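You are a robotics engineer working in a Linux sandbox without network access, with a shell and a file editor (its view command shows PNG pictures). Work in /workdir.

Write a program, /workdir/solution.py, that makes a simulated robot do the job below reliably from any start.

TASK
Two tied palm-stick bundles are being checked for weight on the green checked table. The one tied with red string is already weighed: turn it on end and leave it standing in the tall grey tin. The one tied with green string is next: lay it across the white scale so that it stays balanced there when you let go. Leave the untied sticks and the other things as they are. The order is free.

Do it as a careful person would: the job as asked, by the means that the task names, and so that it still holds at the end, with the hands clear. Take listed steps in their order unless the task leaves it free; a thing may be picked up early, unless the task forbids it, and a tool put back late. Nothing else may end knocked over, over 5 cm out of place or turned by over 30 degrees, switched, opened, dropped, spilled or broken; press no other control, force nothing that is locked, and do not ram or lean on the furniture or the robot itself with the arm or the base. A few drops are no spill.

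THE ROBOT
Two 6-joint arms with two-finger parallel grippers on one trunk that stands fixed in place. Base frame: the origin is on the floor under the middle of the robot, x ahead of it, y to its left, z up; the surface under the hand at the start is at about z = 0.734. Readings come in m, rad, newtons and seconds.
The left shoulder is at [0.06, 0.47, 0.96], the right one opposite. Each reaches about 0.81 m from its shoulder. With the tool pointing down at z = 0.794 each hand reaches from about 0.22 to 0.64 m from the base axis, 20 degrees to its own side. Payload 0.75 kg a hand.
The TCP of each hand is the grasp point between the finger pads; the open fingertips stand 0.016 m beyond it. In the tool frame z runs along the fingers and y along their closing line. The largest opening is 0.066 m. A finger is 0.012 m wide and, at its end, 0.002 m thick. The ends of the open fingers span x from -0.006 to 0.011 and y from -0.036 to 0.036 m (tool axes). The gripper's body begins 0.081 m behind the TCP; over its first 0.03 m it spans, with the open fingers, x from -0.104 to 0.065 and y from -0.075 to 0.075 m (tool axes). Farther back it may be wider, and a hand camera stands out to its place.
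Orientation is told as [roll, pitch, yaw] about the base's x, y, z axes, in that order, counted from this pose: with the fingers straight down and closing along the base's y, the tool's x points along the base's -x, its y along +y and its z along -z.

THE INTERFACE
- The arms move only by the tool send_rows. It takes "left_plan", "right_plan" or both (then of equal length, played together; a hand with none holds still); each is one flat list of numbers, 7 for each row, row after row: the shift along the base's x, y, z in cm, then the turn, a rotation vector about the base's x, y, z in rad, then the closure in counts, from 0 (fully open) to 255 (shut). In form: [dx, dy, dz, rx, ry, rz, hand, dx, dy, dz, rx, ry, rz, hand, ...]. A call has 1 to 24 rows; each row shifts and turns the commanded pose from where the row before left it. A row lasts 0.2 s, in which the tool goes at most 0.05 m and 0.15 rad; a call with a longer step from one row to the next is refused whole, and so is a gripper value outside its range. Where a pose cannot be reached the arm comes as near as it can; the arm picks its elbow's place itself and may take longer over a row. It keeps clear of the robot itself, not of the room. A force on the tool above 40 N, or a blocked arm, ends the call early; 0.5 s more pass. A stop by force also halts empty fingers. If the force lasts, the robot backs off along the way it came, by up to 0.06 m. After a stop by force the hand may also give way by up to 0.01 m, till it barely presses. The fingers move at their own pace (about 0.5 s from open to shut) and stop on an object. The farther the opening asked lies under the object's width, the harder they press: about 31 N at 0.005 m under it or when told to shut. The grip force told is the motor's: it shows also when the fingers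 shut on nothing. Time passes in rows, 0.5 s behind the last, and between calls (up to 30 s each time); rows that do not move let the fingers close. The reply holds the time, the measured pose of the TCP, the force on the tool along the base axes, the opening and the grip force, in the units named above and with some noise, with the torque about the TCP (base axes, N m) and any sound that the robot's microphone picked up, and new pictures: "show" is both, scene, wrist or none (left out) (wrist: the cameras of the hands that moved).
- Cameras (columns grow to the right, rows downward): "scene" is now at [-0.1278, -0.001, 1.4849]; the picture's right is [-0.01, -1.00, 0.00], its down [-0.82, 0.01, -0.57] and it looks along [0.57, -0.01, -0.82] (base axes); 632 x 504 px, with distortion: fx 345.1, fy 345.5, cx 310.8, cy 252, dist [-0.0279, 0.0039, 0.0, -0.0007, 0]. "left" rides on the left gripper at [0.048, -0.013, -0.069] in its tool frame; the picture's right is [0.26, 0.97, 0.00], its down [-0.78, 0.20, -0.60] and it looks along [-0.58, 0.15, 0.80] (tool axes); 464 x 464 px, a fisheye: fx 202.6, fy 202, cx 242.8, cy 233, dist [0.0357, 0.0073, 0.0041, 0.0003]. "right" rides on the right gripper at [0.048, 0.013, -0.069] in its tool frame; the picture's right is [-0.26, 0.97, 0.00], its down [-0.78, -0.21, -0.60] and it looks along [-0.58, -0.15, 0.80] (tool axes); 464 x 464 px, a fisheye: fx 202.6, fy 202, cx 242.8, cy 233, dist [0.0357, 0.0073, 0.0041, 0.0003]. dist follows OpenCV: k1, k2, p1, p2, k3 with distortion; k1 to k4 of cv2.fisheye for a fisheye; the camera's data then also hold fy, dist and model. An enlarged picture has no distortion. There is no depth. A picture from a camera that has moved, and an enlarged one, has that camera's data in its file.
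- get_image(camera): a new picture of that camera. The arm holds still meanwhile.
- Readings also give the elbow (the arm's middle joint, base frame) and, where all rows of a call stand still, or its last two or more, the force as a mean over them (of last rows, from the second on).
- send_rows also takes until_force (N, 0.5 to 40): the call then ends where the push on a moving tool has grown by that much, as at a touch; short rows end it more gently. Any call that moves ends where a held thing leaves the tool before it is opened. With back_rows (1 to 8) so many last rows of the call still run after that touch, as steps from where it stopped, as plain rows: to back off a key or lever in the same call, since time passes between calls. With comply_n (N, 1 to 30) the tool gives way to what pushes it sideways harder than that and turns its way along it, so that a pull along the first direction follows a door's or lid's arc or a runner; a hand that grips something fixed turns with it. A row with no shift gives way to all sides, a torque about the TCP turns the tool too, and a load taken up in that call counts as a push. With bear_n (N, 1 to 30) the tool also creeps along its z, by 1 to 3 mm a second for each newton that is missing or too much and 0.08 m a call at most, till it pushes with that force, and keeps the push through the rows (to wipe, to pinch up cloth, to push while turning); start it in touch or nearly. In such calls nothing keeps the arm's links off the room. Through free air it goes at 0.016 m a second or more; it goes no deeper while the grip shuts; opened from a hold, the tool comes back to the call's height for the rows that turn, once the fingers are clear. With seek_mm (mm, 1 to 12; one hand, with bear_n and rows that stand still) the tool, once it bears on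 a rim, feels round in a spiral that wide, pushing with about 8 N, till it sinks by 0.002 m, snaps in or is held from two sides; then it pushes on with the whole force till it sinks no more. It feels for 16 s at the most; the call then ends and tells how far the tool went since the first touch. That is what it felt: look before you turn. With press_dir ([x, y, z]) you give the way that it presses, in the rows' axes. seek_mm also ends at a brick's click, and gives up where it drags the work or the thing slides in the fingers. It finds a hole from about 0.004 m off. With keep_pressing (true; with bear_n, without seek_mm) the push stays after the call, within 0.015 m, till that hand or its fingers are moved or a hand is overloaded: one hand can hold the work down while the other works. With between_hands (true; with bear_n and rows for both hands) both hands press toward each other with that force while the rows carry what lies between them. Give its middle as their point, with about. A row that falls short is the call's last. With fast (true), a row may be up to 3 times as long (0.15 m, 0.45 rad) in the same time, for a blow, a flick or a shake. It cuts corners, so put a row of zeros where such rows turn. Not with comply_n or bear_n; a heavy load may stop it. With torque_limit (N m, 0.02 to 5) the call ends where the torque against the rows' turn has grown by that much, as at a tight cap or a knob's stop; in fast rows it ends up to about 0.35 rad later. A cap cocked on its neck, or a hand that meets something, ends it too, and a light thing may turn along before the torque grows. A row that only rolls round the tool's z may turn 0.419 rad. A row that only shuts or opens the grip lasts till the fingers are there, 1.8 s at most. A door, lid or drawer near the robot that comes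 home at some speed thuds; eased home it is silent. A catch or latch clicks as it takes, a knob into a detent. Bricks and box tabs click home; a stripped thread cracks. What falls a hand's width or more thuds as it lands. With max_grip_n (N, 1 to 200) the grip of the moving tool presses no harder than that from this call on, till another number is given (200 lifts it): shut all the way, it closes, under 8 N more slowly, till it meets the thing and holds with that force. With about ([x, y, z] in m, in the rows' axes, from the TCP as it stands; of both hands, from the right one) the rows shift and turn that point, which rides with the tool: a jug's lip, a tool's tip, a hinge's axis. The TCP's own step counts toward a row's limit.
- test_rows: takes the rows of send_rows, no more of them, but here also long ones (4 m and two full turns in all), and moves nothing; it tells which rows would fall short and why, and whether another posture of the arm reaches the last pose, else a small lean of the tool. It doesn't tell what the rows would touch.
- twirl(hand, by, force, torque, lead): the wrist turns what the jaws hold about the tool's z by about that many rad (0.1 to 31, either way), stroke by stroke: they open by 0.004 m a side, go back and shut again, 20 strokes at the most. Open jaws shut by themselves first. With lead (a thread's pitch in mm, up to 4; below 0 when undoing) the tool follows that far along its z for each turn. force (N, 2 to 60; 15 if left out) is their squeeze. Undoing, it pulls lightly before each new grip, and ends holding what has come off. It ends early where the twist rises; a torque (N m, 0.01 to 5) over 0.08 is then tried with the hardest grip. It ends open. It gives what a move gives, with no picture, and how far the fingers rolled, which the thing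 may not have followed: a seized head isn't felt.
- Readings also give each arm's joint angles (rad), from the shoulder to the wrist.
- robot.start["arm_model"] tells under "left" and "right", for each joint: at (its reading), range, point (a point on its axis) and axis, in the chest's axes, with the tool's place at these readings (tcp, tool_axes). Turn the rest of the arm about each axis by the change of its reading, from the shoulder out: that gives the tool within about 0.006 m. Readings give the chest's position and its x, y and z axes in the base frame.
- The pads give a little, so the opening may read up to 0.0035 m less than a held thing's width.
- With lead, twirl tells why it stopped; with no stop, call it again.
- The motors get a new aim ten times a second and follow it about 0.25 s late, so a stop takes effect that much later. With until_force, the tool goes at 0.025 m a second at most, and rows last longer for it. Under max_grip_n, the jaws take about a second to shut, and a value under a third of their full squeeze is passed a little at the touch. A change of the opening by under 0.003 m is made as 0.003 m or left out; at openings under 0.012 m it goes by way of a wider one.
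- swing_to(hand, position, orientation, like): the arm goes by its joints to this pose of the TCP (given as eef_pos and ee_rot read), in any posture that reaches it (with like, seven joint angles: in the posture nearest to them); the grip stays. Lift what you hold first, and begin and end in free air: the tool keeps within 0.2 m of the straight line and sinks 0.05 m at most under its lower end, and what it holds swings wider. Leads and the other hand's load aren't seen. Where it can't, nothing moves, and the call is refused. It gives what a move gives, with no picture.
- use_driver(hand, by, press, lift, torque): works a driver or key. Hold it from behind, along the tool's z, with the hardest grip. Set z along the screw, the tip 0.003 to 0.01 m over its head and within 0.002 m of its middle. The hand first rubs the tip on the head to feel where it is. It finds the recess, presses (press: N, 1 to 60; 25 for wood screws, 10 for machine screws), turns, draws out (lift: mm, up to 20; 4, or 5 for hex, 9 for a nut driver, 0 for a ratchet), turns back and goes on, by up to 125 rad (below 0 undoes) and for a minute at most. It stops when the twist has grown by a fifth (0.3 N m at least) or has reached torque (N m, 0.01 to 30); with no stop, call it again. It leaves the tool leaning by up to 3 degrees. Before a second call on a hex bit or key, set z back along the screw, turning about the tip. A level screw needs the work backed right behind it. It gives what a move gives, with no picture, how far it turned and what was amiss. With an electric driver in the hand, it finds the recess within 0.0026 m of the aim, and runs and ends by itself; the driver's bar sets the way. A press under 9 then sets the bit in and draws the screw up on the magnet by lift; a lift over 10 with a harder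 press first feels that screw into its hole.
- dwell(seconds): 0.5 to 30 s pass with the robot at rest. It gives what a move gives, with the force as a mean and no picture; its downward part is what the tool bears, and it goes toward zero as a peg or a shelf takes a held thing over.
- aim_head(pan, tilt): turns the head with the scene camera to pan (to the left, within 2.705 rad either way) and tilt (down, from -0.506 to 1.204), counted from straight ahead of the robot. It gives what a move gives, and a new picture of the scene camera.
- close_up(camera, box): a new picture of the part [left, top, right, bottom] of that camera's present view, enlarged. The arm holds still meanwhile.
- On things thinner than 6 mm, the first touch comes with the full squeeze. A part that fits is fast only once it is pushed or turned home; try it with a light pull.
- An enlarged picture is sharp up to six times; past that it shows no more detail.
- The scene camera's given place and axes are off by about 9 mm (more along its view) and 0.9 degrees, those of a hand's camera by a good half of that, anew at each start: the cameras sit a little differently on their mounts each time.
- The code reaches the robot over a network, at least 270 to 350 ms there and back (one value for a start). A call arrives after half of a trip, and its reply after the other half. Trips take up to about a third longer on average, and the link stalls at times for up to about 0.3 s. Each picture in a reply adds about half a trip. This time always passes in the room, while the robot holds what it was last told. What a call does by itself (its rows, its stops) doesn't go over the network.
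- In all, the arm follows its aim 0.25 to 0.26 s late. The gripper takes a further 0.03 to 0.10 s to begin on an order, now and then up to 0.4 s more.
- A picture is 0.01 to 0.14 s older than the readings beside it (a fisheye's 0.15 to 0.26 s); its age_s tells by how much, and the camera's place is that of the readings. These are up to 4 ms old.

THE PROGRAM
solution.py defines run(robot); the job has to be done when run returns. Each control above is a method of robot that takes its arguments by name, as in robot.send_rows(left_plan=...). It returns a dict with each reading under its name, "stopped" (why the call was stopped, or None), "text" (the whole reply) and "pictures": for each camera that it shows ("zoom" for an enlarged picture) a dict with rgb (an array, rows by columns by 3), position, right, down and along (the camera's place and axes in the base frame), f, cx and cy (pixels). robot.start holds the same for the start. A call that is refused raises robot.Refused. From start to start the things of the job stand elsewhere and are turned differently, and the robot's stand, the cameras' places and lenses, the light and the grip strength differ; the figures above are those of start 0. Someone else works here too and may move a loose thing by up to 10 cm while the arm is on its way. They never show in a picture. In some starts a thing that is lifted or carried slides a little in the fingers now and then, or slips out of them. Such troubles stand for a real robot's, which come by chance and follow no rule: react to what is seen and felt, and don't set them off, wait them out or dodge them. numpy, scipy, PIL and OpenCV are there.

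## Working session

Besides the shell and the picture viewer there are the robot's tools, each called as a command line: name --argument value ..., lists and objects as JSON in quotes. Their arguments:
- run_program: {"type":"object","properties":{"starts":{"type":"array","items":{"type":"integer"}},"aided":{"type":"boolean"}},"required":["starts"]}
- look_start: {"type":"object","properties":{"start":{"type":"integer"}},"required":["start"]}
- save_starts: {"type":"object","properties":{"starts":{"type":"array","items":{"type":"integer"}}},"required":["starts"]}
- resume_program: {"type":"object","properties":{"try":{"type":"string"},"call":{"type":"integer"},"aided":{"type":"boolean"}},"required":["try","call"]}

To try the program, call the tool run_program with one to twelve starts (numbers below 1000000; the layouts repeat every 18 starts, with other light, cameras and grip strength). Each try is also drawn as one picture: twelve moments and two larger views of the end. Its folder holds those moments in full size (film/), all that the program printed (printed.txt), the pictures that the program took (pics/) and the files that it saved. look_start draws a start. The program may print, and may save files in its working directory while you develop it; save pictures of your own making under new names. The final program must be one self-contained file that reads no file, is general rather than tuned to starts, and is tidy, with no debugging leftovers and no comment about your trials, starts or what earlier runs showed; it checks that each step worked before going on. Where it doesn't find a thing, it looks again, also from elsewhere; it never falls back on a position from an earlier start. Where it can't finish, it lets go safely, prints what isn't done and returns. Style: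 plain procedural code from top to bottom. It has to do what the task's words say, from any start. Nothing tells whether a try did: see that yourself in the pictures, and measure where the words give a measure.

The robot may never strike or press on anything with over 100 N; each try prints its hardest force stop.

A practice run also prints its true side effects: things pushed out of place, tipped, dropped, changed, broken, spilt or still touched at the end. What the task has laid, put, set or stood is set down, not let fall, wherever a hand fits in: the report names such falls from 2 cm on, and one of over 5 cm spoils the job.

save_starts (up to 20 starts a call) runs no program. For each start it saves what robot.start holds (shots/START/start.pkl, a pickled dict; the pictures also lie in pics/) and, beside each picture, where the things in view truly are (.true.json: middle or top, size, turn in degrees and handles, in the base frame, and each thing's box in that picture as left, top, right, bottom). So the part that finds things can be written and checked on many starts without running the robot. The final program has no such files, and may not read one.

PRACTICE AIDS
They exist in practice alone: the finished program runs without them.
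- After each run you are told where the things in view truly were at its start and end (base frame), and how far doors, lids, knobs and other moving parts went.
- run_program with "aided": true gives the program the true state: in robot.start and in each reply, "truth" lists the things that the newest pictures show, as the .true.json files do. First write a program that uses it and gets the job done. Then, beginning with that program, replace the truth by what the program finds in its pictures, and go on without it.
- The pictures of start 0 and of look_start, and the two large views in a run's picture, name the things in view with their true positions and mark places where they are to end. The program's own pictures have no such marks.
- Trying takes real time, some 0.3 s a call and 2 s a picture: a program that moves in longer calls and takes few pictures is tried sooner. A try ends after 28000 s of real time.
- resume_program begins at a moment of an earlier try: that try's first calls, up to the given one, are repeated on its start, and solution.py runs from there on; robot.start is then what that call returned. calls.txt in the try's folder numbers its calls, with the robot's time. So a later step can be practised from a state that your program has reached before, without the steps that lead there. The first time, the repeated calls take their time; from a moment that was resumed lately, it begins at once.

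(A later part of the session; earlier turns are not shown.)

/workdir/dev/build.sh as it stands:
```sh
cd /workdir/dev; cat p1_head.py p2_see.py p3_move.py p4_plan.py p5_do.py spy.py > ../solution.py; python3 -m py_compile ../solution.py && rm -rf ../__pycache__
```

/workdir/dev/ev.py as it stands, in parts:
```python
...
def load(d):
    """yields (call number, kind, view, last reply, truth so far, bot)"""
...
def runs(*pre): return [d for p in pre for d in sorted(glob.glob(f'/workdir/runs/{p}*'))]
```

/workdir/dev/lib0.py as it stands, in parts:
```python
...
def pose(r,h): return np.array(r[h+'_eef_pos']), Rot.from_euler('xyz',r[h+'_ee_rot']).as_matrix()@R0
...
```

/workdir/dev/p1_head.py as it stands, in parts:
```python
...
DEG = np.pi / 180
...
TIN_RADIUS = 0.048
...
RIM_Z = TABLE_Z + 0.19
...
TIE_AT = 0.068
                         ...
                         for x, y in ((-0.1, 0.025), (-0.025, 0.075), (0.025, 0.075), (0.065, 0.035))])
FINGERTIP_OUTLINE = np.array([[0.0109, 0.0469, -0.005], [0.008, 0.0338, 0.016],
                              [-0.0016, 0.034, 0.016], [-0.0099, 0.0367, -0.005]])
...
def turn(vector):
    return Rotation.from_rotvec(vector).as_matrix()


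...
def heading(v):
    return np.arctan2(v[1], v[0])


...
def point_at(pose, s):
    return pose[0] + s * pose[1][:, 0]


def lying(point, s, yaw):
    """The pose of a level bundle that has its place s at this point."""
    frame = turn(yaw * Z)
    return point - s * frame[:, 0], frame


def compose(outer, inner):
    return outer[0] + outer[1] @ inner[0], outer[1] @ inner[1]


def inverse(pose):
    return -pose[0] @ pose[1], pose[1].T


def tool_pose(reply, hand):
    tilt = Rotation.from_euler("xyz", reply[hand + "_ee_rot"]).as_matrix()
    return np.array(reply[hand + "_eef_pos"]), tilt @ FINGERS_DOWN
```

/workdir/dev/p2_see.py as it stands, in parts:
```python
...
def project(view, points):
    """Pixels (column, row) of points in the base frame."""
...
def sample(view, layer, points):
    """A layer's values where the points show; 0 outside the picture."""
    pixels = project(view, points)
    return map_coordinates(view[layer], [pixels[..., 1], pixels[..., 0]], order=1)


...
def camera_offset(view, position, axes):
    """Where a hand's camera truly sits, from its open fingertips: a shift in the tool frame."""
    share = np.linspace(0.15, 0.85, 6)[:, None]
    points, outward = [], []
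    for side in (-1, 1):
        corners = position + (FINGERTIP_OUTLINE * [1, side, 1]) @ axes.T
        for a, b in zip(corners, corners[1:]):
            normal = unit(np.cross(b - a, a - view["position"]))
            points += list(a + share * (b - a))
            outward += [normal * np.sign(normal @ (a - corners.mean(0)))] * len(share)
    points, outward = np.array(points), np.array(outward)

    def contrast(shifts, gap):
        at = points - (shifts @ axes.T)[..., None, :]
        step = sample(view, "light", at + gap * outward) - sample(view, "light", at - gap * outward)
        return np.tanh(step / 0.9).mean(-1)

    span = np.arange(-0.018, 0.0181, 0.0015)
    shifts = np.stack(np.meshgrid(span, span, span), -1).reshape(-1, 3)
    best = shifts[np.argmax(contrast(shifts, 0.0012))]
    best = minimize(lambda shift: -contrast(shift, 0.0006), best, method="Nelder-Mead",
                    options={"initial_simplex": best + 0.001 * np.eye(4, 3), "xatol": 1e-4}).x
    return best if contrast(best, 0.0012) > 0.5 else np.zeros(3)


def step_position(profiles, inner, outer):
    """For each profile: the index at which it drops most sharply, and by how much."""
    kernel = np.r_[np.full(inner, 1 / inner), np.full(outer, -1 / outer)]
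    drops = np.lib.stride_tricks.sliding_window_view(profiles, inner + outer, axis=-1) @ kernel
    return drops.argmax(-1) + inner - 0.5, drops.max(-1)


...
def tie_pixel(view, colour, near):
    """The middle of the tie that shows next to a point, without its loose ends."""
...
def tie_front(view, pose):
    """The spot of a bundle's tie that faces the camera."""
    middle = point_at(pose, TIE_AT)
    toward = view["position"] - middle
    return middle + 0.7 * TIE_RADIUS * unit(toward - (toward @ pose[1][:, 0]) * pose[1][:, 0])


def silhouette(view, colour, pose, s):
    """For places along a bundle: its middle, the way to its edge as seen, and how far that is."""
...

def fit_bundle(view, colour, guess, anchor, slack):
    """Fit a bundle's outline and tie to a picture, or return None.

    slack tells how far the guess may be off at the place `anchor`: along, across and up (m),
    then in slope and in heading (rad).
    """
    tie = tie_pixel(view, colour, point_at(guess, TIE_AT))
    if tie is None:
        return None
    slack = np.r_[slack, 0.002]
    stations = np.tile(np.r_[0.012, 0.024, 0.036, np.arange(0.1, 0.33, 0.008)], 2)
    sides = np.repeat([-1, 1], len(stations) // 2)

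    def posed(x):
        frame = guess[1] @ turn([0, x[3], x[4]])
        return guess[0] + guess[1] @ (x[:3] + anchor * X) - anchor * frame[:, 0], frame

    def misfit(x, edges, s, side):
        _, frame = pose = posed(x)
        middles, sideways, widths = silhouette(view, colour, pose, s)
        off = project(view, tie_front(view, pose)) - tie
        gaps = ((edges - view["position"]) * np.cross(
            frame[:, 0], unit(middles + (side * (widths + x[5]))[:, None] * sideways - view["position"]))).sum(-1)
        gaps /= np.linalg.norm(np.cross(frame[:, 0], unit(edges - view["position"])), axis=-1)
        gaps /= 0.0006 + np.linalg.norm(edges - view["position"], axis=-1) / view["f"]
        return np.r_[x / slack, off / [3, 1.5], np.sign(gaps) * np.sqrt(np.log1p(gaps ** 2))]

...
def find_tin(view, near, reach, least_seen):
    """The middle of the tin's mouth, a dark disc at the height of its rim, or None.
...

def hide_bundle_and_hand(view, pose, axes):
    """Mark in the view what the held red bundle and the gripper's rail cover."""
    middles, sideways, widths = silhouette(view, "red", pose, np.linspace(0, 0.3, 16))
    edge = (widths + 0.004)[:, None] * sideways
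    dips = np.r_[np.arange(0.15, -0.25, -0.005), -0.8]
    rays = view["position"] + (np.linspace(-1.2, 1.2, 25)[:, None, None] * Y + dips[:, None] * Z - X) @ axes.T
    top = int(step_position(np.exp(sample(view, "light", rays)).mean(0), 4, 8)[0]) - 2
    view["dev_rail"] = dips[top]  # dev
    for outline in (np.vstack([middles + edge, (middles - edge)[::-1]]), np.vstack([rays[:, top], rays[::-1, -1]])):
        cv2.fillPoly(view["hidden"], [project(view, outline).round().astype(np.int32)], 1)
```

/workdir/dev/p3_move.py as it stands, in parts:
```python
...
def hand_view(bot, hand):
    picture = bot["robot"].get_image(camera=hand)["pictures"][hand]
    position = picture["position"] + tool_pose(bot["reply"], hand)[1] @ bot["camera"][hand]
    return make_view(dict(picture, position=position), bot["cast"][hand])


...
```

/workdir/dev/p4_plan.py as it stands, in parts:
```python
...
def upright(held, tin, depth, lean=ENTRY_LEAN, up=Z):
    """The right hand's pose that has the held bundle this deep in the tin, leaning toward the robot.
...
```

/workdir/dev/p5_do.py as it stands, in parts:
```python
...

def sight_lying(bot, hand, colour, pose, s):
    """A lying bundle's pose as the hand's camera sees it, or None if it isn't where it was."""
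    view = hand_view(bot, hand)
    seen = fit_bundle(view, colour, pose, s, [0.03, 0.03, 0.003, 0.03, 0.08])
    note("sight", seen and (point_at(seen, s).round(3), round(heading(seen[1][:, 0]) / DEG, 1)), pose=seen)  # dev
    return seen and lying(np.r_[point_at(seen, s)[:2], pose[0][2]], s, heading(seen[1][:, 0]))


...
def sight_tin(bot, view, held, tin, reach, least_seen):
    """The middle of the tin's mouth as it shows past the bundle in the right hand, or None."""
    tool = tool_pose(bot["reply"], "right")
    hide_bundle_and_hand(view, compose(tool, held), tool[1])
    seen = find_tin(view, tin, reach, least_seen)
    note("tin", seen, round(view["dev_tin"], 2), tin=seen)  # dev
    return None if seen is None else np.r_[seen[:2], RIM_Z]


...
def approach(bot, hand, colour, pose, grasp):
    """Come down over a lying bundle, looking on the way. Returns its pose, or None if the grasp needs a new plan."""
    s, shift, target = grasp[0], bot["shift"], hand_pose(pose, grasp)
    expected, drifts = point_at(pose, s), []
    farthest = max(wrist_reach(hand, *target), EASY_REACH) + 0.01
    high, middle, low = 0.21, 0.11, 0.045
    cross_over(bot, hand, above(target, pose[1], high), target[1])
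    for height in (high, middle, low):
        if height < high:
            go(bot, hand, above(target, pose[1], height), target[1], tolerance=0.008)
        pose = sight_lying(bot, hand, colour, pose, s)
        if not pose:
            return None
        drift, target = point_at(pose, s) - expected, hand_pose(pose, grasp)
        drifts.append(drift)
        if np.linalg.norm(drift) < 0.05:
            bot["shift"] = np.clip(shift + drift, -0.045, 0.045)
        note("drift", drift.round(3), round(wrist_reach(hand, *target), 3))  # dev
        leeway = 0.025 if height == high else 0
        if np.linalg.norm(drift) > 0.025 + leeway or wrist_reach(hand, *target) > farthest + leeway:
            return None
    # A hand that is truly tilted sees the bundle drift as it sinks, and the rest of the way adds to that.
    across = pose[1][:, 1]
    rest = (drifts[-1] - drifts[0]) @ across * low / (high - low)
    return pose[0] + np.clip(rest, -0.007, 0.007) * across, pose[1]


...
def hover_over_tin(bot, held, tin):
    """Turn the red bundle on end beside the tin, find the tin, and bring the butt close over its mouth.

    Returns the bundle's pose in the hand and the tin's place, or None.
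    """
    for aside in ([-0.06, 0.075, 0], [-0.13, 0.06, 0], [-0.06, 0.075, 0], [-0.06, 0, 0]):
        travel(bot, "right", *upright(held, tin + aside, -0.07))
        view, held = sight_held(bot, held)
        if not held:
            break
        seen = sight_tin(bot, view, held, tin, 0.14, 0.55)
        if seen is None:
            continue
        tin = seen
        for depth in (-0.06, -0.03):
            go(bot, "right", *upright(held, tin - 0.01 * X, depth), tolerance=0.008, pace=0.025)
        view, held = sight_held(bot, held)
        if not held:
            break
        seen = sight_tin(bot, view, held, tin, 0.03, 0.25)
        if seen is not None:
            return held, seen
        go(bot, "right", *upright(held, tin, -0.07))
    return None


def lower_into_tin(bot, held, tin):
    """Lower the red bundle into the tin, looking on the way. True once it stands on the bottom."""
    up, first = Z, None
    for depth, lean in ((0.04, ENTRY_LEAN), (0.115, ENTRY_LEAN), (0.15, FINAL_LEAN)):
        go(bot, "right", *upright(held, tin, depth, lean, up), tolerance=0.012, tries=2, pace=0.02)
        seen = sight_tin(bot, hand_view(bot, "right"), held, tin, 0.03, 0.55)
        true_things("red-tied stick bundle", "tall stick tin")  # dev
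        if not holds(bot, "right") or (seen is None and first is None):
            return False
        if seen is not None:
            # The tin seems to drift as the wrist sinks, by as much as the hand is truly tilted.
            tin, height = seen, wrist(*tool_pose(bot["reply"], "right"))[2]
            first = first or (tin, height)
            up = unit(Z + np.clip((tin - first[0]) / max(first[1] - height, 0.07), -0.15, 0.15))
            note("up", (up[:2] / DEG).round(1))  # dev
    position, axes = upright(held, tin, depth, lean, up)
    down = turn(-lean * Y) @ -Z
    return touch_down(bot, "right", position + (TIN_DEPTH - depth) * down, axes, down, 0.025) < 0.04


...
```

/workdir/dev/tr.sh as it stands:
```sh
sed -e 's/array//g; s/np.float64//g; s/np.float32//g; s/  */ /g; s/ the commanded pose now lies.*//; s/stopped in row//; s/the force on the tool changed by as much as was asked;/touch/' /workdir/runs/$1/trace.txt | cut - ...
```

View /tmp/a.png

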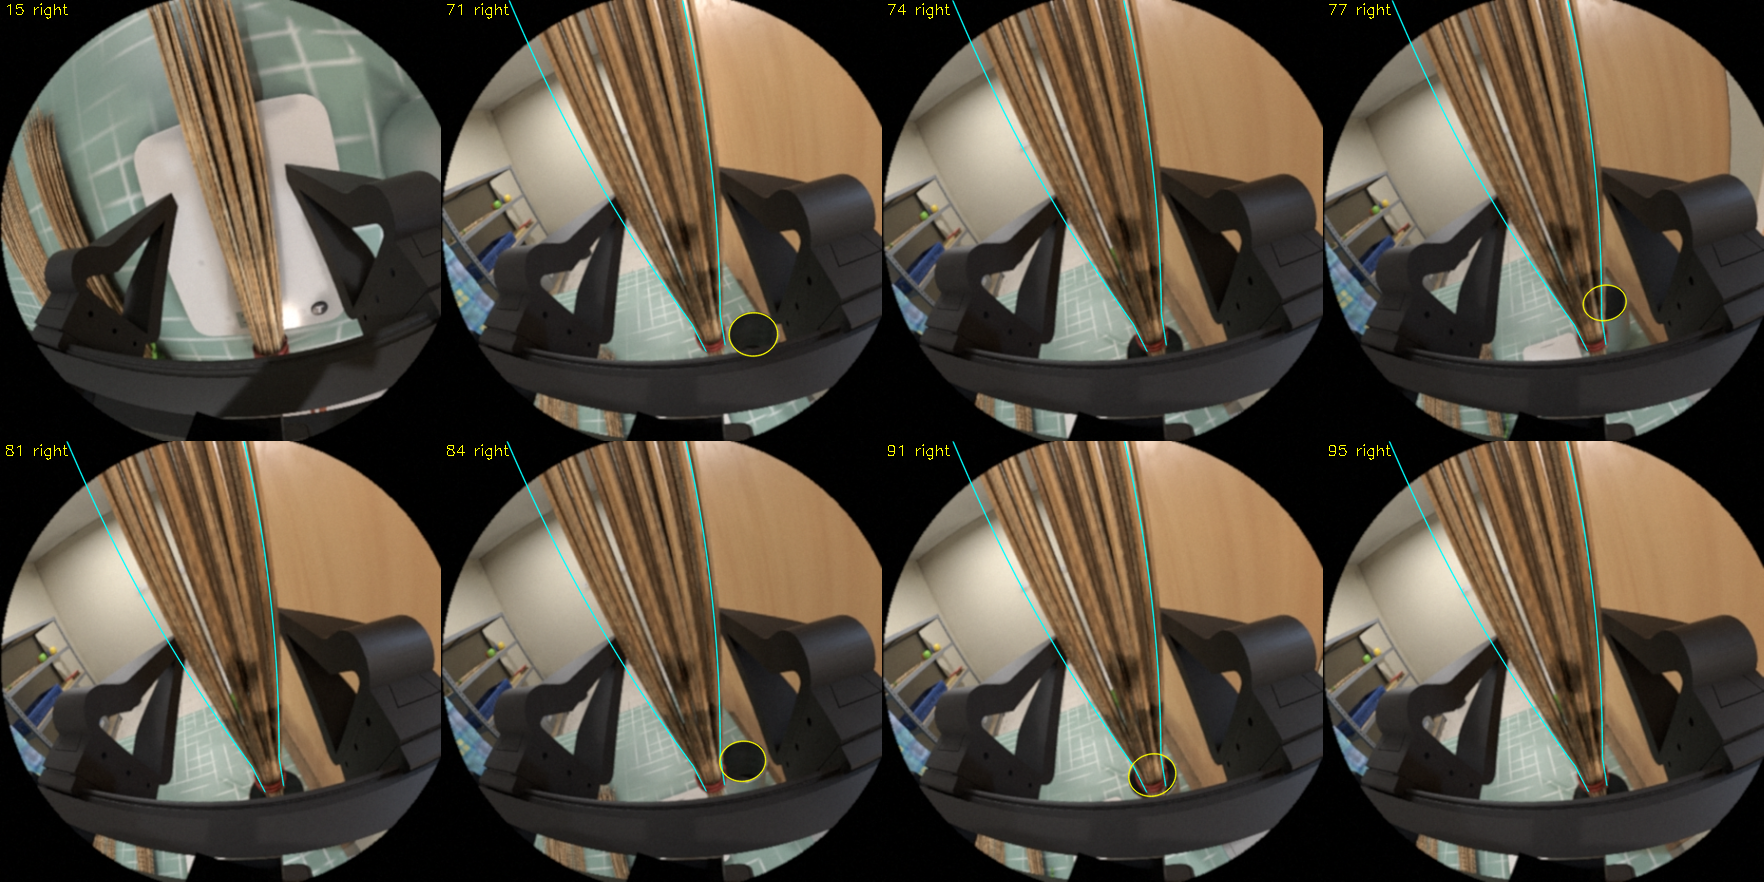

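```bash
cd /workdir/dev; cat ev.py | head -50; for d in ../runs/01[345]*; do echo -n "$(basename $d): "; grep -E "^#[0-9]+ tin" $d/trace.txt | head -6 | sed -e 's/#[0-9]* tin //; s/  */ /g; s/0\.9[0-9]*  *\]/]/; s/ 0\.9[0-9]*\]/]/' | tr '\n' ';'; echo; done
```

```text
import pickle, glob, time, sys, cam
exec(''.join(open('/workdir/dev/'+f).read() for f in sorted(glob.glob1('/workdir/dev','p[0-9]_*.py'))))
np.set_printoptions(precision=3,suppress=True,linewidth=220)
def load(d):
    """yields (call number, kind, view, last reply, truth so far, bot)"""
    L=pickle.load(open(d+'/log.pkl','rb'))
    class R: start=L[0][2]
    bot=set_up(R); T={}; n=0
    for name,kw,r in L:
        if name=='note': continue
        if name!='start': n+=1
        for t in r.get('truth',[]): T[t['name']]=t
        if 'left_eef_pos' in r: bot['reply']=r
        if name=='close_up':
            p=r['pictures']['zoom']; yield n,'scene',make_view(p,colour_cast(p)),dict(T),bot
        elif name=='get_image' and kw['camera']!='scene':
            h=kw['camera']; p=r['pictures'][h]
            yield n,h,make_view(dict(p,position=p['position']+tool_pose(bot['reply'],h)[1]@bot['camera'][h]),bot['cast'][h]),dict(T),bot
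def true_pose(T,colour):
    t=T['red-tied stick bundle' if colour=='red' else 'tied stick bundle']; F=turn((t['yaw']+90)*DEG*Z)
    return np.array(t['centre'])-0.2415*F[:,0],F
def line(im,v,pts,k,col):
    cv2.polylines(im,[(((project(v,pts)+.5)*k-.5)*16).clip(-1e6,1e6).astype(np.int32)],False,col,1,cv2.LINE_AA,4)
def canvas(v,k): return cv2.resize(v['rgb'],None,fx=k,fy=k,interpolation=cv2.INTER_CUBIC if k>=1 else cv2.INTER_AREA)
def draw_bundle(im,v,pose,k,c='red',dots=True):
    if pose is None: return
    m,sw,w=silhouette(v,c,pose,np.arange(0,0.48,0.01))
    for sd in (-1,1): line(im,v,m+sd*w[:,None]*sw,k,(0,255,255))
    if dots and 'dev' in v:
        for uv in project(v,v['dev']['edges']): cv2.circle(im,tuple(((uv+.5)*k).astype(int)),1,(255,0,255),-1)
        cv2.circle(im,tuple(((v['dev']['tie']+.5)*k).astype(int)),2,(0,0,255),-1)
def draw_tin(im,v,c,k):
    if c is not None: a=np.linspace(0,2*np.pi,60); line(im,v,c+TIN_RADIUS*np.c_[np.cos(a),np.sin(a),0*a],k,(255,255,0))
def draw_scale(im,v,sc,k):
    if sc is None: return
    c=np.array([[1,1],[1,-1],[-1,-1],[-1,1],[1,1]])*SCALE_HALF; pts=np.vstack([np.linspace(a,b,10) for a,b in zip(c,c[1:])])
    line(im,v,sc[0]+np.c_[pts,0*pts[:,0]]@sc[1].T,k,(255,0,0))
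def sheet(tiles,cols,out='/tmp/a.png'):
    H=max(t.shape[0] for t in tiles); W=max(t.shape[1] for t in tiles)
    tiles=[np.pad(t,((0,H-t.shape[0]),(0,W-t.shape[1]),(0,0))) for t in tiles]; tiles+=[0*tiles[0]]*(-len(tiles)%cols)
    cam.save(out,np.vstack([np.hstack(tiles[i:i+cols]) for i in range(0,len(tiles),cols)]))
def label(im,s): cv2.putText(im,s,(4,14),0,0.5,(255,255,0),1); return im
def runs(*pre): return [d for p in pre for d in sorted(glob.glob(f'/workdir/runs/{p}*'))]
013_start0: [ 0.4623 -0.248] 0.9;[ 0.4589 -0.2493] 0.99;[ 0.456 -0.2515] 0.99;[ 0.4546 -0.2535] 1.0;[ 0.4537 -0.255] 1.0;[ 0.4513 -0.257] 0.85;
013_start11: [ 0.6925 -0.2362] 0.99;[ 0.6894 -0.2356] 0.99;[ 0.6886 -0.2366] 0.99;[ 0.689 -0.2373] 1.0;[ 0.6876 -0.2385] 0.99;None 0.52;
013_start2: [ 0.4686 -0.2534] 0.9;[ 0.4673 -0.255] 0.99;[ 0.4701 -0.2645] 0.99;[ 0.4729 -0.2741] 0.99;[ 0.4754 -0.2795 ] 0.96;[ 0.4761 -0.2854] 0.83;
013_start4: [ 0.6575 -0.1332] 0.83;[ 0.6588 -0.142] 0.97;[ 0.6632 -0.1504] 0.97;[ 0.6663 -0.159] 0.98;[ 0.6675 -0.1634] 0.99;None 0.31;
014_start21: [ 0.4806 -0.3197] 0.76;[ 0.4759 -0.3179] 0.99;[ 0.4765 -0.3208] 0.99;[ 0.4797 -0.3257] 1.0;[ 0.4837 -0.3296] 1.0;[ 0.4905 -0.3323 ] 0.88;
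014_start22: [ 0.6611 -0.1328] 0.89;[ 0.6684 -0.1412] 0.92;[ 0.6633 -0.1488] 0.77;[ 0.6668 -0.1586] 0.99;[ 0.6686 -0.1619] 1.0;None 0.31;
014_start23: [ 0.5373 -0.2395] 0.99;[ 0.5458 -0.2376 ] 0.99;[ 0.5484 -0.2368] 1.0;[ 0.5492 -0.234 ] 1.0;[ 0.5487 -0.2319] 0.97;[ 0.5489 -0.2271] 0.63;
014_start26: [ 0.5845 -0.2192] 0.95;[ 0.577 -0.2181] 0.98;[ 0.5743 -0.2164] 0.98;[ 0.5726 -0.2152 ] 0.98;[ 0.5713 -0.2148] 0.97;[ 0.5735 -0.2156] 0.81;
014_start27: [ 0.5154 -0.2981 ] 0.99;[ 0.5197 -0.2953] 0.99;[ 0.5196 -0.2935] 0.99;[ 0.5176 -0.2899 ] 1.0;[ 0.5154 -0.2866] 0.95;[ 0.5099 -0.2852] 0.66;
014_start31: [ 0.5501 -0.2414] 0.97;[ 0.5453 -0.241] 0.98;[ 0.542 -0.24] 0.98;[ 0.5391 -0.2396] 0.99;[ 0.5378 -0.2389] 0.98;[ 0.5371 -0.2409 ] 0.88;
014_start32: [ 0.5111 -0.2232] 0.99;[ 0.5114 -0.2237] 1.0;[ 0.5109 -0.2225 ] 1.0;[ 0.5114 -0.2202] 1.0;[ 0.5106 -0.2203] 0.99;[ 0.5077 -0.2197] 0.86;
014_start33: [ 0.5839 -0.35 ] 0.93;[ 0.5934 -0.3466] 0.98;[ 0.5976 -0.3457] 0.99;[ 0.5985 -0.3448] 0.99;[ 0.5992 -0.3458] 0.95;[ 0.5942 -0.3413] 0.86;
014_start34: [ 0.688 -0.2503 ] 0.96;[ 0.6856 -0.2501] 0.99;[ 0.6848 -0.2511] 0.99;[ 0.6842 -0.2514] 0.99;[ 0.6816 -0.249] 0.99;[ 0.6803 -0.2484] 0.6;
014_start35: [ 0.5312 -0.2256] 1.0;[ 0.5282 -0.2261] 0.99;[ 0.5266 -0.2259 ] 0.99;[ 0.5259 -0.2255] 0.99;[ 0.5256 -0.2244] 0.96;[ 0.5238 -0.2254] 0.85;
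015_start1021: [ 0.5545 -0.2415] 0.83;[ 0.5458 -0.2445] 0.97;[ 0.5421 -0.2423] 0.98;[ 0.5402 -0.2412] 0.99;[ 0.5384 -0.2405] 0.99;[ 0.5398 -0.2393] 0.73;
015_start2042: [ 0.5819 -0.2151 ] 0.92;[ 0.5762 -0.2159] 0.98;[ 0.5727 -0.2144] 0.98;[ 0.572 -0.2135] 0.99;[ 0.5708 -0.213] 0.98;[ 0.569 -0.2134] 0.88;
015_start3063: [ 0.482 -0.3188] 0.79;[ 0.4772 -0.3173] 0.99;[ 0.4772 -0.3209] 0.99;[ 0.4806 -0.3256] 1.0;[ 0.4834 -0.3297] 0.98;[ 0.4882 -0.3326] 0.87;
015_start4084: [ 0.6886 -0.2537 ] 0.97;[ 0.6855 -0.2511] 0.99;[ 0.6848 -0.252] 0.99;[ 0.6851 -0.2522 ] 1.0;[ 0.6822 -0.2494 ] 1.0;[ 0.6817 -0.2494] 0.88;
015_start5105: [ 0.6839 -0.2395] 0.97;[ 0.6851 -0.239] 0.99;[ 0.6864 -0.2399 ] 0.99;[ 0.6877 -0.2402] 1.0;[ 0.688 -0.242] 0.98;None 0.42;
015_start6126: None 0.34;[ 0.7167 -0.2582 ] 0.93;[ 0.706 -0.2614] 0.99;[ 0.7059 -0.2523] 0.93;[ 0.7053 -0.2426] 1.0;[ 0.7075 -0.2422 ] 0.93;
015_start7147: [ 0.5593 -0.303] 0.66;None 0.54;[ 0.5589 -0.3] 0.83;None 0.52;[ 0.5609 -0.3024] 0.98;None 0.54;
015_start8168: [ 0.5088 -0.2196] 0.99;[ 0.5101 -0.2207] 1.0;[ 0.5094 -0.22] 1.0;[ 0.5103 -0.2189] 1.0;[ 0.5099 -0.2187] 1.0;[ 0.508 -0.2186] 0.9;
```

```bash
cd /workdir/dev; cat > t18.py <<'E'
from ev import *
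rim = TIN_RADIUS * turn(np.arange(0, 360, 5)[:, None] * DEG * Z)[:, :, 0]
for d in runs(*sys.argv[1:]):
    L=pickle.load(open(d+'/log.pkl','rb')); N={}; n=0
    for name,kw,r in L:
        if name=='note': N.setdefault(n,[]).append(kw)
        elif name!='start': n+=1
    held=None; tin=None; out=[]
    for n,kind,v,T,bot in load(d):
        if kind!='right': continue
        tool=tool_pose(bot['reply'],'right')
        for kw in N.get(n,[]):
            if kw['tag']=='held' and kw['pose']: held=compose(inverse(tool),kw['pose'])
            if kw['tag']=='tin':
                tin=kw['tin'] if kw['tin'] is not None else tin
                if tin is None: continue
                hide_bundle_and_hand(v,compose(tool,held),tool[1])
                seen=((1-sample(v,'hidden',tin+1.08*rim))*(1-sample(v,'hidden',tin+.92*rim))).mean()
                out.append('%.2f'%seen); rail=v['dev_rail']
        if len(out)>=5: break
    if out: print(d[-13:],(1000*bot['camera']['right']).round(),'rail %.3f'%rail,*out)
E
python3 t18.py 013 014 015
```

```text
ns/013_start0 [-1. -3. -0.] rail -0.090 0.69 0.76 0.76 0.70 0.55
s/013_start11 [ 3. -1. -6.] rail 0.010 1.00 0.78 0.76 0.73 0.55
ns/013_start2 [-1. -0. -6.] rail -0.010 0.74 0.76 0.75 0.66 0.54
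ns/013_start4 [-7.  1. -2.] rail -0.070 0.56 0.44 0.58 0.63 0.56
s/014_start21 [ 9.  2. -5.] rail -0.010 1.00 0.78 0.77 0.71 0.55
s/014_start22 [-4. -3.  6.] rail -0.140 0.66 0.53 0.67 0.60 0.57
s/014_start23 [-1.  4. -8.] rail 0.075 0.81 0.74 0.76 0.66 0.53
s/014_start26 [ 2. -3.  0.] rail -0.095 0.69 0.77 0.75 0.72 0.54
s/014_start27 [-1. -5. -3.] rail -0.040 0.63 0.74 0.76 0.66 0.53
s/014_start31 [-8. -1. -5.] rail -0.025 0.73 0.77 0.78 0.72 0.54
s/014_start32 [  2.  -3. -10.] rail 0.110 0.65 0.54 0.62 0.68 0.57
s/014_start33 [ -2.   0. -10.] rail 0.135 1.00 0.63 0.69 0.72 0.52
s/014_start34 [ 5.  2. -7.] rail 0.010 0.60 0.77 0.76 0.60 0.55
s/014_start35 [-2.  4.  8.] rail -0.140 0.73 0.75 0.75 0.69 0.53
015_start1021 [0. 5. 2.] rail -0.115 0.68 0.78 0.76 0.71 0.55
015_start2042 [-1. -2.  3.] rail -0.140 0.76 0.76 0.76 0.71 0.54
015_start3063 [ 1. -0. -5.] rail -0.025 1.00 0.77 0.77 0.71 0.54
015_start4084 [ 6. -1. -8.] rail 0.065 0.62 0.54 0.70 0.61 0.55
015_start5105 [ 2. -6.  2.] rail -0.115 0.82 0.74 0.76 0.69 0.54
015_start6126 [ -1.   4. -10.] rail 0.135 0.67 0.40 0.52 0.63 0.57
015_start7147 [  2.   2. -15.] rail -0.140 0.99 0.78 0.47 0.78 0.74
015_start8168 [  4.  -2. -10.] rail 0.105 0.64 0.48 0.57 0.62 0.56
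```

```bash
cd /workdir/dev; python3 - <<'E'
def sub(f,a,b):
    s=open(f).read(); assert s.count(a)==1,(f,a,s.count(a)); open(f,'w').write(s.replace(a,b))
sub('p2_see.py','np.arange(0.15, -0.25, -0.005)','np.arange(0.36, -0.25, -0.005)')
sub('p2_see.py','span = np.arange(-0.018, 0.0181, 0.0015)','span = np.arange(-0.021, 0.0211, 0.0015)')
sub('p2_see.py','''def fit_bundle(view, colour, guess, anchor, slack):
    """Fit a bundle's outline and tie to a picture, or return None.

    slack tells how far the guess may be off at the place `anchor`: along, across and up (m),
    then in slope and in heading (rad).
    """
    tie = tie_pixel(view, colour, point_at(guess, TIE_AT))
    if tie is None:
        return None
    slack = np.r_[slack, 0.002]
''','''def fit_bundle(view, colour, guess, anchor, with_tie):
    """Fit a lying bundle's outline to a picture, or return None. Only the tie tells a shift along the sticks."""
    tie = tie_pixel(view, colour, point_at(guess, TIE_AT)) if with_tie else None
    if with_tie and tie is None:
        return None
    # How far the guess may be off at its place `anchor`: along, across, up, in slope, heading and width.
    slack = np.array([0.03 if with_tie else 0.002, 0.03, 0.003, 0.03, 0.08, 0.002])
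''')
sub('p2_see.py','''        off = project(view, tie_front(view, pose)) - tie
''','''        off = project(view, tie_front(view, pose)) - tie if with_tie else np.zeros(2)
''')
sub('p5_do.py','def sight_lying(bot, hand, colour, pose, s):','def sight_lying(bot, hand, colour, pose, s, with_tie):')
sub('p5_do.py','''    view = hand_view(bot, hand)
    seen = fit_bundle(view, colour, pose, s, [0.03, 0.03, 0.003, 0.03, 0.08])
''','''    seen = fit_bundle(hand_view(bot, hand), colour, pose, s, with_tie)
''')
sub('p5_do.py','pose = sight_lying(bot, hand, colour, pose, s)','pose = sight_lying(bot, hand, colour, pose, s, with_tie=height > low)')
sub('p5_do.py','seen = sight_tin(bot, view, held, tin, 0.03, 0.25)','seen = sight_tin(bot, view, held, tin, 0.03, 0.2)')
sub('p5_do.py','''seen = sight_tin(bot, hand_view(bot, "right"), held, tin, 0.03, 0.55)''','''seen = sight_tin(bot, hand_view(bot, "right"), held, tin, 0.03, 0.3)''')
sub('p5_do.py','upright(held, tin - 0.01 * X, depth)','upright(held, tin - 0.015 * X, depth)')
E
cat > t19.py <<'E'
from ev import *
# low sighting without tie against the logged one with tie
E=[]
for d in runs(*sys.argv[1:]):
    L=pickle.load(open(d+'/log.pkl','rb')); N={}; n=0
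    for name,kw,r in L:
        if name=='note': N.setdefault(n,[]).append((kw,r))
        elif name!='start': n+=1
    ev={}; S=[]
    for n in sorted(N):
        for kw,r in N[n]:
            if kw['tag']=='lay': col=r[0]; s=r[2][0]; S=[]
            if kw['tag']=='stand': col='red'; s=r[0][0]; S=[]
            if kw['tag']=='sight':
                S.append(kw['pose'])
                if len(S)==3: ev[n]=(col,s,S[1],S[2])
    out=[]
    for n,kind,v,T,bot in load(d):
        if n in ev:
            col,s,g,old=ev[n]; g=lying(point_at(g,s),s,heading(g[1][:,0]))
            new=fit_bundle(v,col,g,s,False)
            if new is None: out.append('%d NONE'%n)
            elif old is None: out.append('%d was none'%n)
            else:
                e=np.r_[1000*(point_at(new,s)-point_at(old,s))@g[1][:,:2],(heading(new[1][:,0])-heading(old[1][:,0]))/DEG]; E.append(e)
                if abs(e[1])>1.2 or abs(e[0])>7 or abs(e[2])>1: out.append('%d %s %s'%(n,col,e.round(1)))
    if out: print(d[-13:],*out)
E=np.array(E); print(len(E),E.mean(0),E.std(0),abs(E).max(0))
E
python3 t19.py 013 014 015; python3 t18.py 013 014 015 | awk '{$1=$1};1'
```

```text
ns/013_start4 126 green [10.3  0.1  0.1]
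s/014_start21 137 green [ 8.7 -0.1  0. ]
s/014_start22 96 green [10.6  0.1  0. ]
015_start6126 137 green [7.5 0.1 0. ]
015_start7147 15 was none 31 red [-8.6  0.1 -0.1]
78 [ 1.397 -0.001 -0.011] [3.559 0.151 0.055] [10.582  0.507  0.199]
ns/013_start0 [-1. -3. -0.] rail -0.090 0.69 0.76 0.76 0.70 0.55
s/013_start11 [ 3. -1. -6.] rail 0.010 1.00 0.78 0.76 0.73 0.55
ns/013_start2 [-1. -0. -6.] rail -0.010 0.74 0.76 0.75 0.66 0.54
ns/013_start4 [-7. 1. -2.] rail -0.070 0.56 0.44 0.58 0.63 0.56
s/014_start21 [ 9. 2. -5.] rail -0.010 1.00 0.78 0.77 0.71 0.55
s/014_start22 [-4. -3. 6.] rail -0.140 0.66 0.53 0.67 0.60 0.57
s/014_start23 [-1. 4. -8.] rail 0.075 0.81 0.74 0.76 0.66 0.53
s/014_start26 [ 2. -3. 0.] rail -0.095 0.69 0.77 0.75 0.72 0.54
s/014_start27 [-1. -5. -3.] rail -0.040 0.63 0.74 0.76 0.66 0.53
s/014_start31 [-8. -1. -5.] rail -0.025 0.73 0.77 0.78 0.72 0.54
s/014_start32 [ 2. -3. -10.] rail 0.110 0.65 0.54 0.62 0.68 0.57
s/014_start33 [ -2. 0. -10.] rail 0.135 1.00 0.63 0.69 0.72 0.52
s/014_start34 [ 5. 2. -7.] rail 0.010 0.60 0.77 0.76 0.60 0.55
s/014_start35 [-2. 4. 8.] rail -0.140 0.73 0.75 0.75 0.69 0.53
015_start1021 [0. 5. 2.] rail -0.115 0.68 0.78 0.76 0.71 0.55
015_start2042 [-1. -2. 3.] rail -0.140 0.76 0.76 0.76 0.71 0.54
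015_start3063 [ 1. -0. -5.] rail -0.025 1.00 0.77 0.77 0.71 0.54
015_start4084 [ 6. -1. -8.] rail 0.065 0.62 0.54 0.70 0.61 0.55
015_start5105 [ 2. -6. 2.] rail -0.115 0.82 0.74 0.76 0.69 0.54
015_start6126 [ -1. 4. -10.] rail 0.135 0.67 0.40 0.52 0.63 0.57
015_start7147 [ 2. 2. -15.] rail 0.250 0.68 0.78 0.47 0.78 0.74
015_start8168 [ 4. -2. -10.] rail 0.105 0.64 0.48 0.57 0.62 0.56
```

```bash
cd /workdir/dev; python3 - <<'E'
import glob,re,numpy as np
R=[]
for f in sorted(glob.glob('/workdir/runs/01[345]*/trace.txt')):
    S=[]
    for l in open(f):
        if re.match(r'#\d+ (lay|stand)',l): S=[]
        m=re.match(r'#\d+ drift \[\s*(\S+)\s+(\S+)',l)
        if m:
            S.append(float(m.group(1)))
            if len(S)==3: R.append(S)
R=1000*np.array(R)
for k in (0,.3,.5,.65,1):
    e=R[:,1]+k*(R[:,1]-R[:,0])-R[:,2]; print(k,e.mean().round(1),e.std().round(1),abs(e).max())
E
python3 - <<'E'
import os; os.chdir('/workdir/dev'); import sys; sys.path.insert(0,'.')
from ev import *
d=runs('015_start7147')[0]
L=pickle.load(open(d+'/log.pkl','rb')); N={}; n=0
for name,kw,r in L:
    if name=='note': N.setdefault(n,[]).append(kw)
    elif name!='start': n+=1
tiles=[]
for n,kind,v,T,bot in load(d):
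    if n>155: break
    if kind!='right': continue
    tool=tool_pose(bot['reply'],'right')
    for kw in N.get(n,[]):
        if kw['tag']=='held' and kw['pose']: held=compose(inverse(tool),kw['pose'])
        if kw['tag']=='tin':
            wide=kw['tin'] is not None
            hide_bundle_and_hand(v,compose(tool,held),tool[1])
            s=find_tin(v,np.array([.58,-.297,.93]) if wide else tin,0.14 if wide else 0.03,0.55 if wide else 0.2)
            if wide and s is not None: tin=np.r_[s[:2],RIM_Z]
            print(n,wide,s,round(v['dev_tin'],2),round(v['dev_rail'],3))
E
```

```text
0 1.4 3.7 11.0
0.3 1.5 3.2 9.3
0.5 1.6 3.0 9.5
0.65 1.6 3.0 9.65
1 1.7 3.3 10.0
71 True [ 0.56  -0.303  0.928] 0.94 0.25
74 False None 0.54 -0.145
77 True [ 0.559 -0.3    0.928] 0.83 0.245
81 False None 0.52 -0.145
84 True [ 0.561 -0.302  0.926] 0.98 0.25
88 False [ 0.557 -0.301  0.929] 1.0 0.245
91 True [ 0.562 -0.303  0.928] 0.91 0.245
95 False None 0.4 -0.145
127 True [ 0.561 -0.303  0.928] 0.95 0.25
131 False None 0.53 -0.145
134 True [ 0.56  -0.301  0.926] 0.81 0.245
139 False None 0.53 -0.145
142 True [ 0.561 -0.303  0.925] 0.98 0.245
146 False None 0.53 -0.14
149 True [ 0.56  -0.303  0.928] 0.94 0.24
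153 False None 0.34 -0.145
```

```bash
cd /workdir/dev; python3 - <<'E'
def sub(f,a,b):
    s=open(f).read(); assert s.count(a)==1,(f,a,s.count(a)); open(f,'w').write(s.replace(a,b))
s=open('p2_see.py').read(); a=s.index('def hide_bundle_and_hand')
s=s[:a]+'''def hide_bundle_and_hand(view, pose, position, axes):
    """Mark in the view what the held red bundle and the gripper's dark rail cover."""
    middles, sideways, widths = silhouette(view, "red", pose, np.linspace(0, 0.3, 16))
    edge = (widths + 0.004)[:, None] * sideways
    to_rail = RAIL_EDGE - (view["position"] - position) @ axes
    dips = np.r_[max(-to_rail[2] / to_rail[0], -0.1) + np.arange(0.11, -0.13, -0.005), -0.8]
    rays = view["position"] + (np.linspace(-1.2, 1.2, 25)[:, None, None] * Y + dips[:, None] * Z - X) @ axes.T
    top = int(step_position(np.exp(sample(view, "light", rays)).mean(0), 4, 8)[0]) - 2
    view["dev_rail"], view["dev_prior"] = dips[top], dips[22]  # dev
    for outline in (np.vstack([middles + edge, (middles - edge)[::-1]]), np.vstack([rays[:, top], rays[::-1, -1]])):
        cv2.fillPoly(view["hidden"], [project(view, outline).round().astype(np.int32)], 1)
'''
open('p2_see.py','w').write(s)
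sub('p5_do.py','hide_bundle_and_hand(view, compose(tool, held), tool[1])','hide_bundle_and_hand(view, compose(tool, held), *tool)')
sub('p1_head.py','''FINGERTIP_OUTLINE =''','''RAIL_EDGE = np.array([0.006, 0, -0.0745])
FINGERTIP_OUTLINE =''')
E
cat > t18.py <<'E'
from ev import *
rim = TIN_RADIUS * turn(np.arange(0, 360, 5)[:, None] * DEG * Z)[:, :, 0]
for d in runs(*sys.argv[1:]):
    L=pickle.load(open(d+'/log.pkl','rb')); N={}; n=0
    for name,kw,r in L:
        if name=='note': N.setdefault(n,[]).append(kw)
        elif name!='start': n+=1
    held=None; tin=None; out=[]; rails=[]
    for n,kind,v,T,bot in load(d):
        if kind!='right': continue
        tool=tool_pose(bot['reply'],'right')
        for kw in N.get(n,[]):
            if kw['tag']=='held' and kw['pose']: held=compose(inverse(tool),kw['pose'])
            if kw['tag']=='tin':
                tin=kw['tin'] if kw['tin'] is not None else tin
                if tin is None: continue
                hide_bundle_and_hand(v,compose(tool,held),*tool)
                s=find_tin(v,tin,0.03,0.2)
                out.append('%.2f/%s'%(v['dev_tin'],'-' if s is None else round(1000*np.linalg.norm((s-tin)[:2])))); rails.append(v['dev_rail']); pr=v['dev_prior']
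        if len(out)>=(8 if '7147' in d else 5): break
    if out: print(d[-11:],'prior %.2f rail %.2f %.2f'%(pr,min(rails),max(rails)),*out)
E
python3 t18.py 013 014 015
```

```text
/013_start0 prior -0.10 rail -0.09 -0.09 0.90/1 0.99/0 0.99/0 1.00/0 1.00/1
013_start11 prior 0.05 rail 0.01 0.01 0.99/0 0.99/0 0.99/0 1.00/0 1.00/1
/013_start2 prior 0.01 rail -0.01 -0.01 0.91/3 0.99/1 0.99/1 0.99/1 0.99/1
/013_start4 prior -0.08 rail -0.08 -0.07 0.83/3 0.97/2 0.97/1 0.98/1 0.99/0
014_start21 prior 0.01 rail -0.02 -0.01 0.76/2 0.99/1 0.99/1 1.00/2 1.00/2
014_start22 prior -0.10 rail -0.14 -0.14 0.92/5 0.93/1 0.90/6 0.99/1 1.00/0
014_start23 prior 0.10 rail 0.07 0.08 0.99/1 0.99/0 1.00/0 1.00/1 1.00/1
014_start26 prior -0.10 rail -0.10 -0.10 0.95/2 0.98/0 0.98/0 0.98/0 1.00/1
014_start27 prior -0.04 rail -0.04 -0.04 0.99/0 0.99/0 0.99/1 1.00/1 1.00/2
014_start31 prior -0.00 rail -0.03 -0.02 0.97/0 0.98/0 0.98/0 0.99/0 1.00/1
014_start32 prior 0.14 rail 0.11 0.11 0.99/1 1.00/0 1.00/0 1.00/0 0.99/1
014_start33 prior 0.14 rail 0.13 0.14 0.93/2 0.98/1 0.99/0 1.00/0 1.00/1
014_start34 prior 0.06 rail 0.01 0.01 0.96/1 0.99/0 0.99/0 0.99/1 1.00/1
014_start35 prior -0.10 rail -0.14 -0.13 1.00/1 0.99/0 0.99/0 0.99/0 1.00/1
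5_start1021 prior -0.10 rail -0.12 -0.12 0.83/2 0.97/0 0.98/0 0.99/0 1.00/1
5_start2042 prior -0.10 rail -0.14 -0.14 0.92/0 0.98/0 0.98/0 0.99/1 1.00/1
5_start3063 prior 0.01 rail -0.03 -0.03 0.79/2 0.99/1 1.00/1 1.00/2 1.00/2
5_start4084 prior 0.08 rail 0.06 0.07 0.97/1 0.99/0 0.99/0 1.00/1 1.00/1
5_start5105 prior -0.10 rail -0.12 -0.12 0.97/2 0.99/0 0.99/0 1.00/0 1.00/1
5_start6126 prior 0.14 rail 0.12 0.14 0.93/2 1.00/1 0.99/1 1.00/1 0.93/1
5_start7147 prior 0.22 rail 0.24 0.25 0.94/1 1.00/4 0.97/2 1.00/2 0.98/1 1.00/3 1.00/4 1.00/7
5_start8168 prior 0.12 rail 0.10 0.10 0.99/1 1.00/0 1.00/0 1.00/0 1.00/0
```

```bash
cd /workdir/dev; python3 - <<'E'
def sub(f,a,b):
    s=open(f).read(); assert s.count(a)==1,(f,a,s.count(a)); open(f,'w').write(s.replace(a,b))
sub('p5_do.py','''    across = pose[1][:, 1]
    rest = (drifts[-1] - drifts[0]) @ across * low / (high - low)
    return pose[0] + np.clip(rest, -0.007, 0.007) * across, pose[1]
''','''    return pose[0] + np.clip((drifts[-1] - drifts[0]) * low / (high - low), -0.007, 0.007), pose[1]
''')
E
sh build.sh; sh tr.sh 015_start7147 170 | sed -n '/^#35 gripped/,/^#54 survey/p' | head -24; sh tr.sh 015_start6126 120 | grep -v " t [0-9]" | sed -n 1,60p | cut -c1-90 | grep -v drift
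```

```text
#35 gripped 0.0539 [0.2559 0.0017 0.0008]
 #36 right t 63.4 to [ 0.594 -0.101 0.835] err [ -8 -7 -42] F [ -2 -1 -10] w 0.0539 q [ 0.67 1.06 0.76 -0.24 1.04 -2.41]
 #37 right t 64.9 to [ 0.594 -0.101 0.835] err [ 8 5 34] F [-27 -20 -3] w 0.0539 q [ 0.67 1.07 0.5 -0.22 1.24 -2.46]
 #38 STOPPED  2 (right hand): the force on the tool passed its limit at 40 N (the readings are from after the stop); the commanded pose is now the measured one
 #38 right t 66.6 to [ 0.594 -0.101 0.835] err [ -4 -3 -27] F [6 4 0] w 0.0539 q [ 0.67 1.07 0.7 -0.23 1.09 -2.43]
 #39 right t 68.2 to [ 0.474 -0.106 0.836] err [ 3 -2 -12] [-1.3 1. -0. ] F [15 15 -7] w 0.0539 q [ 0.81 0.68 1.39 -0.36 0.83 -2.12]
 #40 right t 69.3 to [ 0.484 -0.105 0.811] err [-1 4 15] [ 0.9 -0.9 -0.1] F [ 8 9 -1] w 0.0539 q [ 0.81 0.68 1.4 -0.38 0.77 -2.09]
 #41 right t 70.4 to [ 0.484 -0.105 0.811] err [ 1 2 12] [ 1.1 -0.9 -0.1] F [2 3 5] w 0.0539 q [ 0.8 0.69 1.4 -0.38 0.76 -2.09]
 #42 right t 71.4 to [ 0.484 -0.105 0.811] err [-1 -1 -3] [0.1 0. 0.3] F [-7 -8 3] w 0.0539 q [ 0.8 0.71 1.4 -0.38 0.75 -2.1 ]
 #43 right t 73.0 to [ 0.498 -0.104 0.788] err [-3 -4 -4] F [-14 -13 4] w 0.0539 q [ 0.78 0.78 1.35 -0.37 0.75 -2.12]
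 #44 right t 74.0 to [ 0.498 -0.104 0.788] err [1 1 0] F [-16 -16 2] w 0.0539 q [ 0.78 0.79 1.32 -0.36 0.76 -2.13]
 #45 right t 77.3 to [ 0.498 -0.104 0.776] err [ 3 2 -1] F [-9 -8 7] w 0.0539 q [ 0.78 0.82 1.31 -0.38 0.74 -2.11]
 #46 right t 80.5 to [ 0.498 -0.104 0.776] err [ 3 2 -1] F [-5 -3 8] w 0.0539 q [ 0.78 0.83 1.31 -0.38 0.74 -2.11]
 #48 right t 84.3 to [ 0.484 -0.103 0.82 ] err [ 1 -4 -23] F [15 14 -8] w 0.0659 q [ 0.8 0.75 1.37 -0.38 0.78 -2.11]
 #49 right t 85.5 to [ 0.484 -0.103 0.82 ] err [-3 -3 -6] F [ 0 -1 -8] w 0.0659 q [ 0.8 0.72 1.36 -0.36 0.83 -2.12]
 #50 right t 87.5 to [ 0.42 -0.103 0.98 ] err [5 6 3] F [ 0 -1 -8] w 0.0659 q [ 0.91 0.42 1.29 -0.31 1.21 -2.16]
 #51 right t 89.7 to [ 0.24 -0.098 1.1 ] err [-1 7 8] [-0.2 -0.9 0.4] F [ 0 2 -9] w 0.0659 q [ 1.31 0.13 1.3 -0.38 1.61 -1.88]
 #52 right t 91.7 to [ 0.24 -0.33 1.1 ] err [ 0 0 17] [ 1.6 -0.2 0. ] F [4 7 8] w 0.0659 q [ 0.96 -0.63 2. -0.34 1.49 -2.2 ]
#54 survey head s(([ 0.524, -0.106, 0.758]), 0) t[ 0.5803 -0.2968 0.9292] r(([ 0.245, -0.102, 0.775]), 0) g(([0.292, 0.063, 0.757]), 10) sFalse [1.18 0.99 0. ]
#8 survey head s(([ 0.532, -0.054, 0.758]), 0) t[ 0.7343 -0.2453 0.9341] r(([ 0.346, -0.05
#8 lay red right [0.237 0.4887 0.1745] [-0.0448 -0.0046 0.0065] 0.17453292519943295
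#11 sight (([ 0.58 , -0.044, 0.775]), (5.9))
#13 sight (([ 0.571, -0.045, 0.776]), (6.0))
#15 sight (([ 0.566, -0.045, 0.776]), (5.8))
#20 gripped 0.0524 [0.2423 0.0006 0.0059]
 #23 STOPPED  1 (right hand): the held thing left the tool; the commanded pose is now the 
#31 survey head s(([ 0.512, -0.05 , 0.758]), 0) t[ 0.7173 -0.2406 0.9342] r(([ 0.319, -0.0
#31 lay red right [0.2435 0.4887 0.1304] [-0.0434 -0.0034 0.0034] 0.13036708572696884
#34 sight (([ 0.576, -0.038, 0.775]), (2.4))
#36 sight (([ 0.572, -0.042, 0.776]), (2.3))
#38 sight (([ 0.565, -0.043, 0.777]), (2.1))
#42 gripped 0.053 [0.2477 0.0016 0.0044]
#61 survey head s(([ 0.516, -0.042, 0.758]), 0) t[ 0.7214 -0.2337 0.9342] r(([ 0.236, -0.0
#61 stand [0.2517 0.0969 0.0657]
#64 sight (([ 0.504, -0.044, 0.775]), (0.0))
#66 sight (([ 0.506, -0.052, 0.776]), (-0.2))
#74 survey head s(([ 0.536, -0.038, 0.758]), 0) t[ 0.7419 -0.2308 0.934 ] r(([ 0.257, -0.0
#74 stand [0.2494 0.1635 0.1114]
#77 sight (([ 0.503, -0.047, 0.775]), (0.1))
#79 sight (([ 0.503, -0.053, 0.776]), (-0.0))
#81 sight (([ 0.5 , -0.057, 0.776]), (-0.3))
#87 gripped 0.0547 [0.2521 0.0004 0.0038]
#89 held 0.83 s 0.258 pitch 4.2 yaw -0.7
#93 held 0.67 s 0.269 pitch 3.7 yaw -0.2
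#93 tin None 0.34
#95 held 0.67 s 0.278 pitch 3.1 yaw 0.1
#95 tin [ 0.7167 -0.2582 0.94 ] 0.93
#99 held 0.79 s 0.284 pitch 2.8 yaw -0.2
#99 tin [ 0.706 -0.2614 0.9263] 0.99
#101 tin [ 0.7059 -0.2523 0.9182] 0.93
#101 up [0. 0.]
#104 tin [ 0.7053 -0.2426 0.9167] 1.0
#104 up [-0.4 7. ]
#106 tin [ 0.7075 -0.2422 0.919 ] 0.93
#106 up [0.7 4.5]
#111 tin None 0.55
#111 up final
#117 survey head s(([ 0.536, -0.046, 0.758]), 0) t[ 0.7382 -0.2358 0.9337] rNone g(([0.346
#117 balance [ 0.0462 0.1799 -0.001 ]
#117 lay green left [ 0.2478 0.4555 -0.0751] [-0.005 0.0053 -0.0017] -0.5077681049759816
#120 sight (([0.577, 0.122, 0.757]), (2.9))
#122 sight (([0.569, 0.12 , 0.758]), (2.4))
#130 survey head s(([ 0.512, -0.058, 0.758]), 0) t[ 0.7147 -0.2496 0.9334] rNone g(([0.322
#130 balance [ 0.0465 0.1773 -0.001 ]
#130 lay green left [ 0.2487 0.4171 -0.0724] [-0.0044 0.005 -0.0017] -0.48932934099321607
#133 sight (([0.578, 0.123, 0.757]), (2.9))
```

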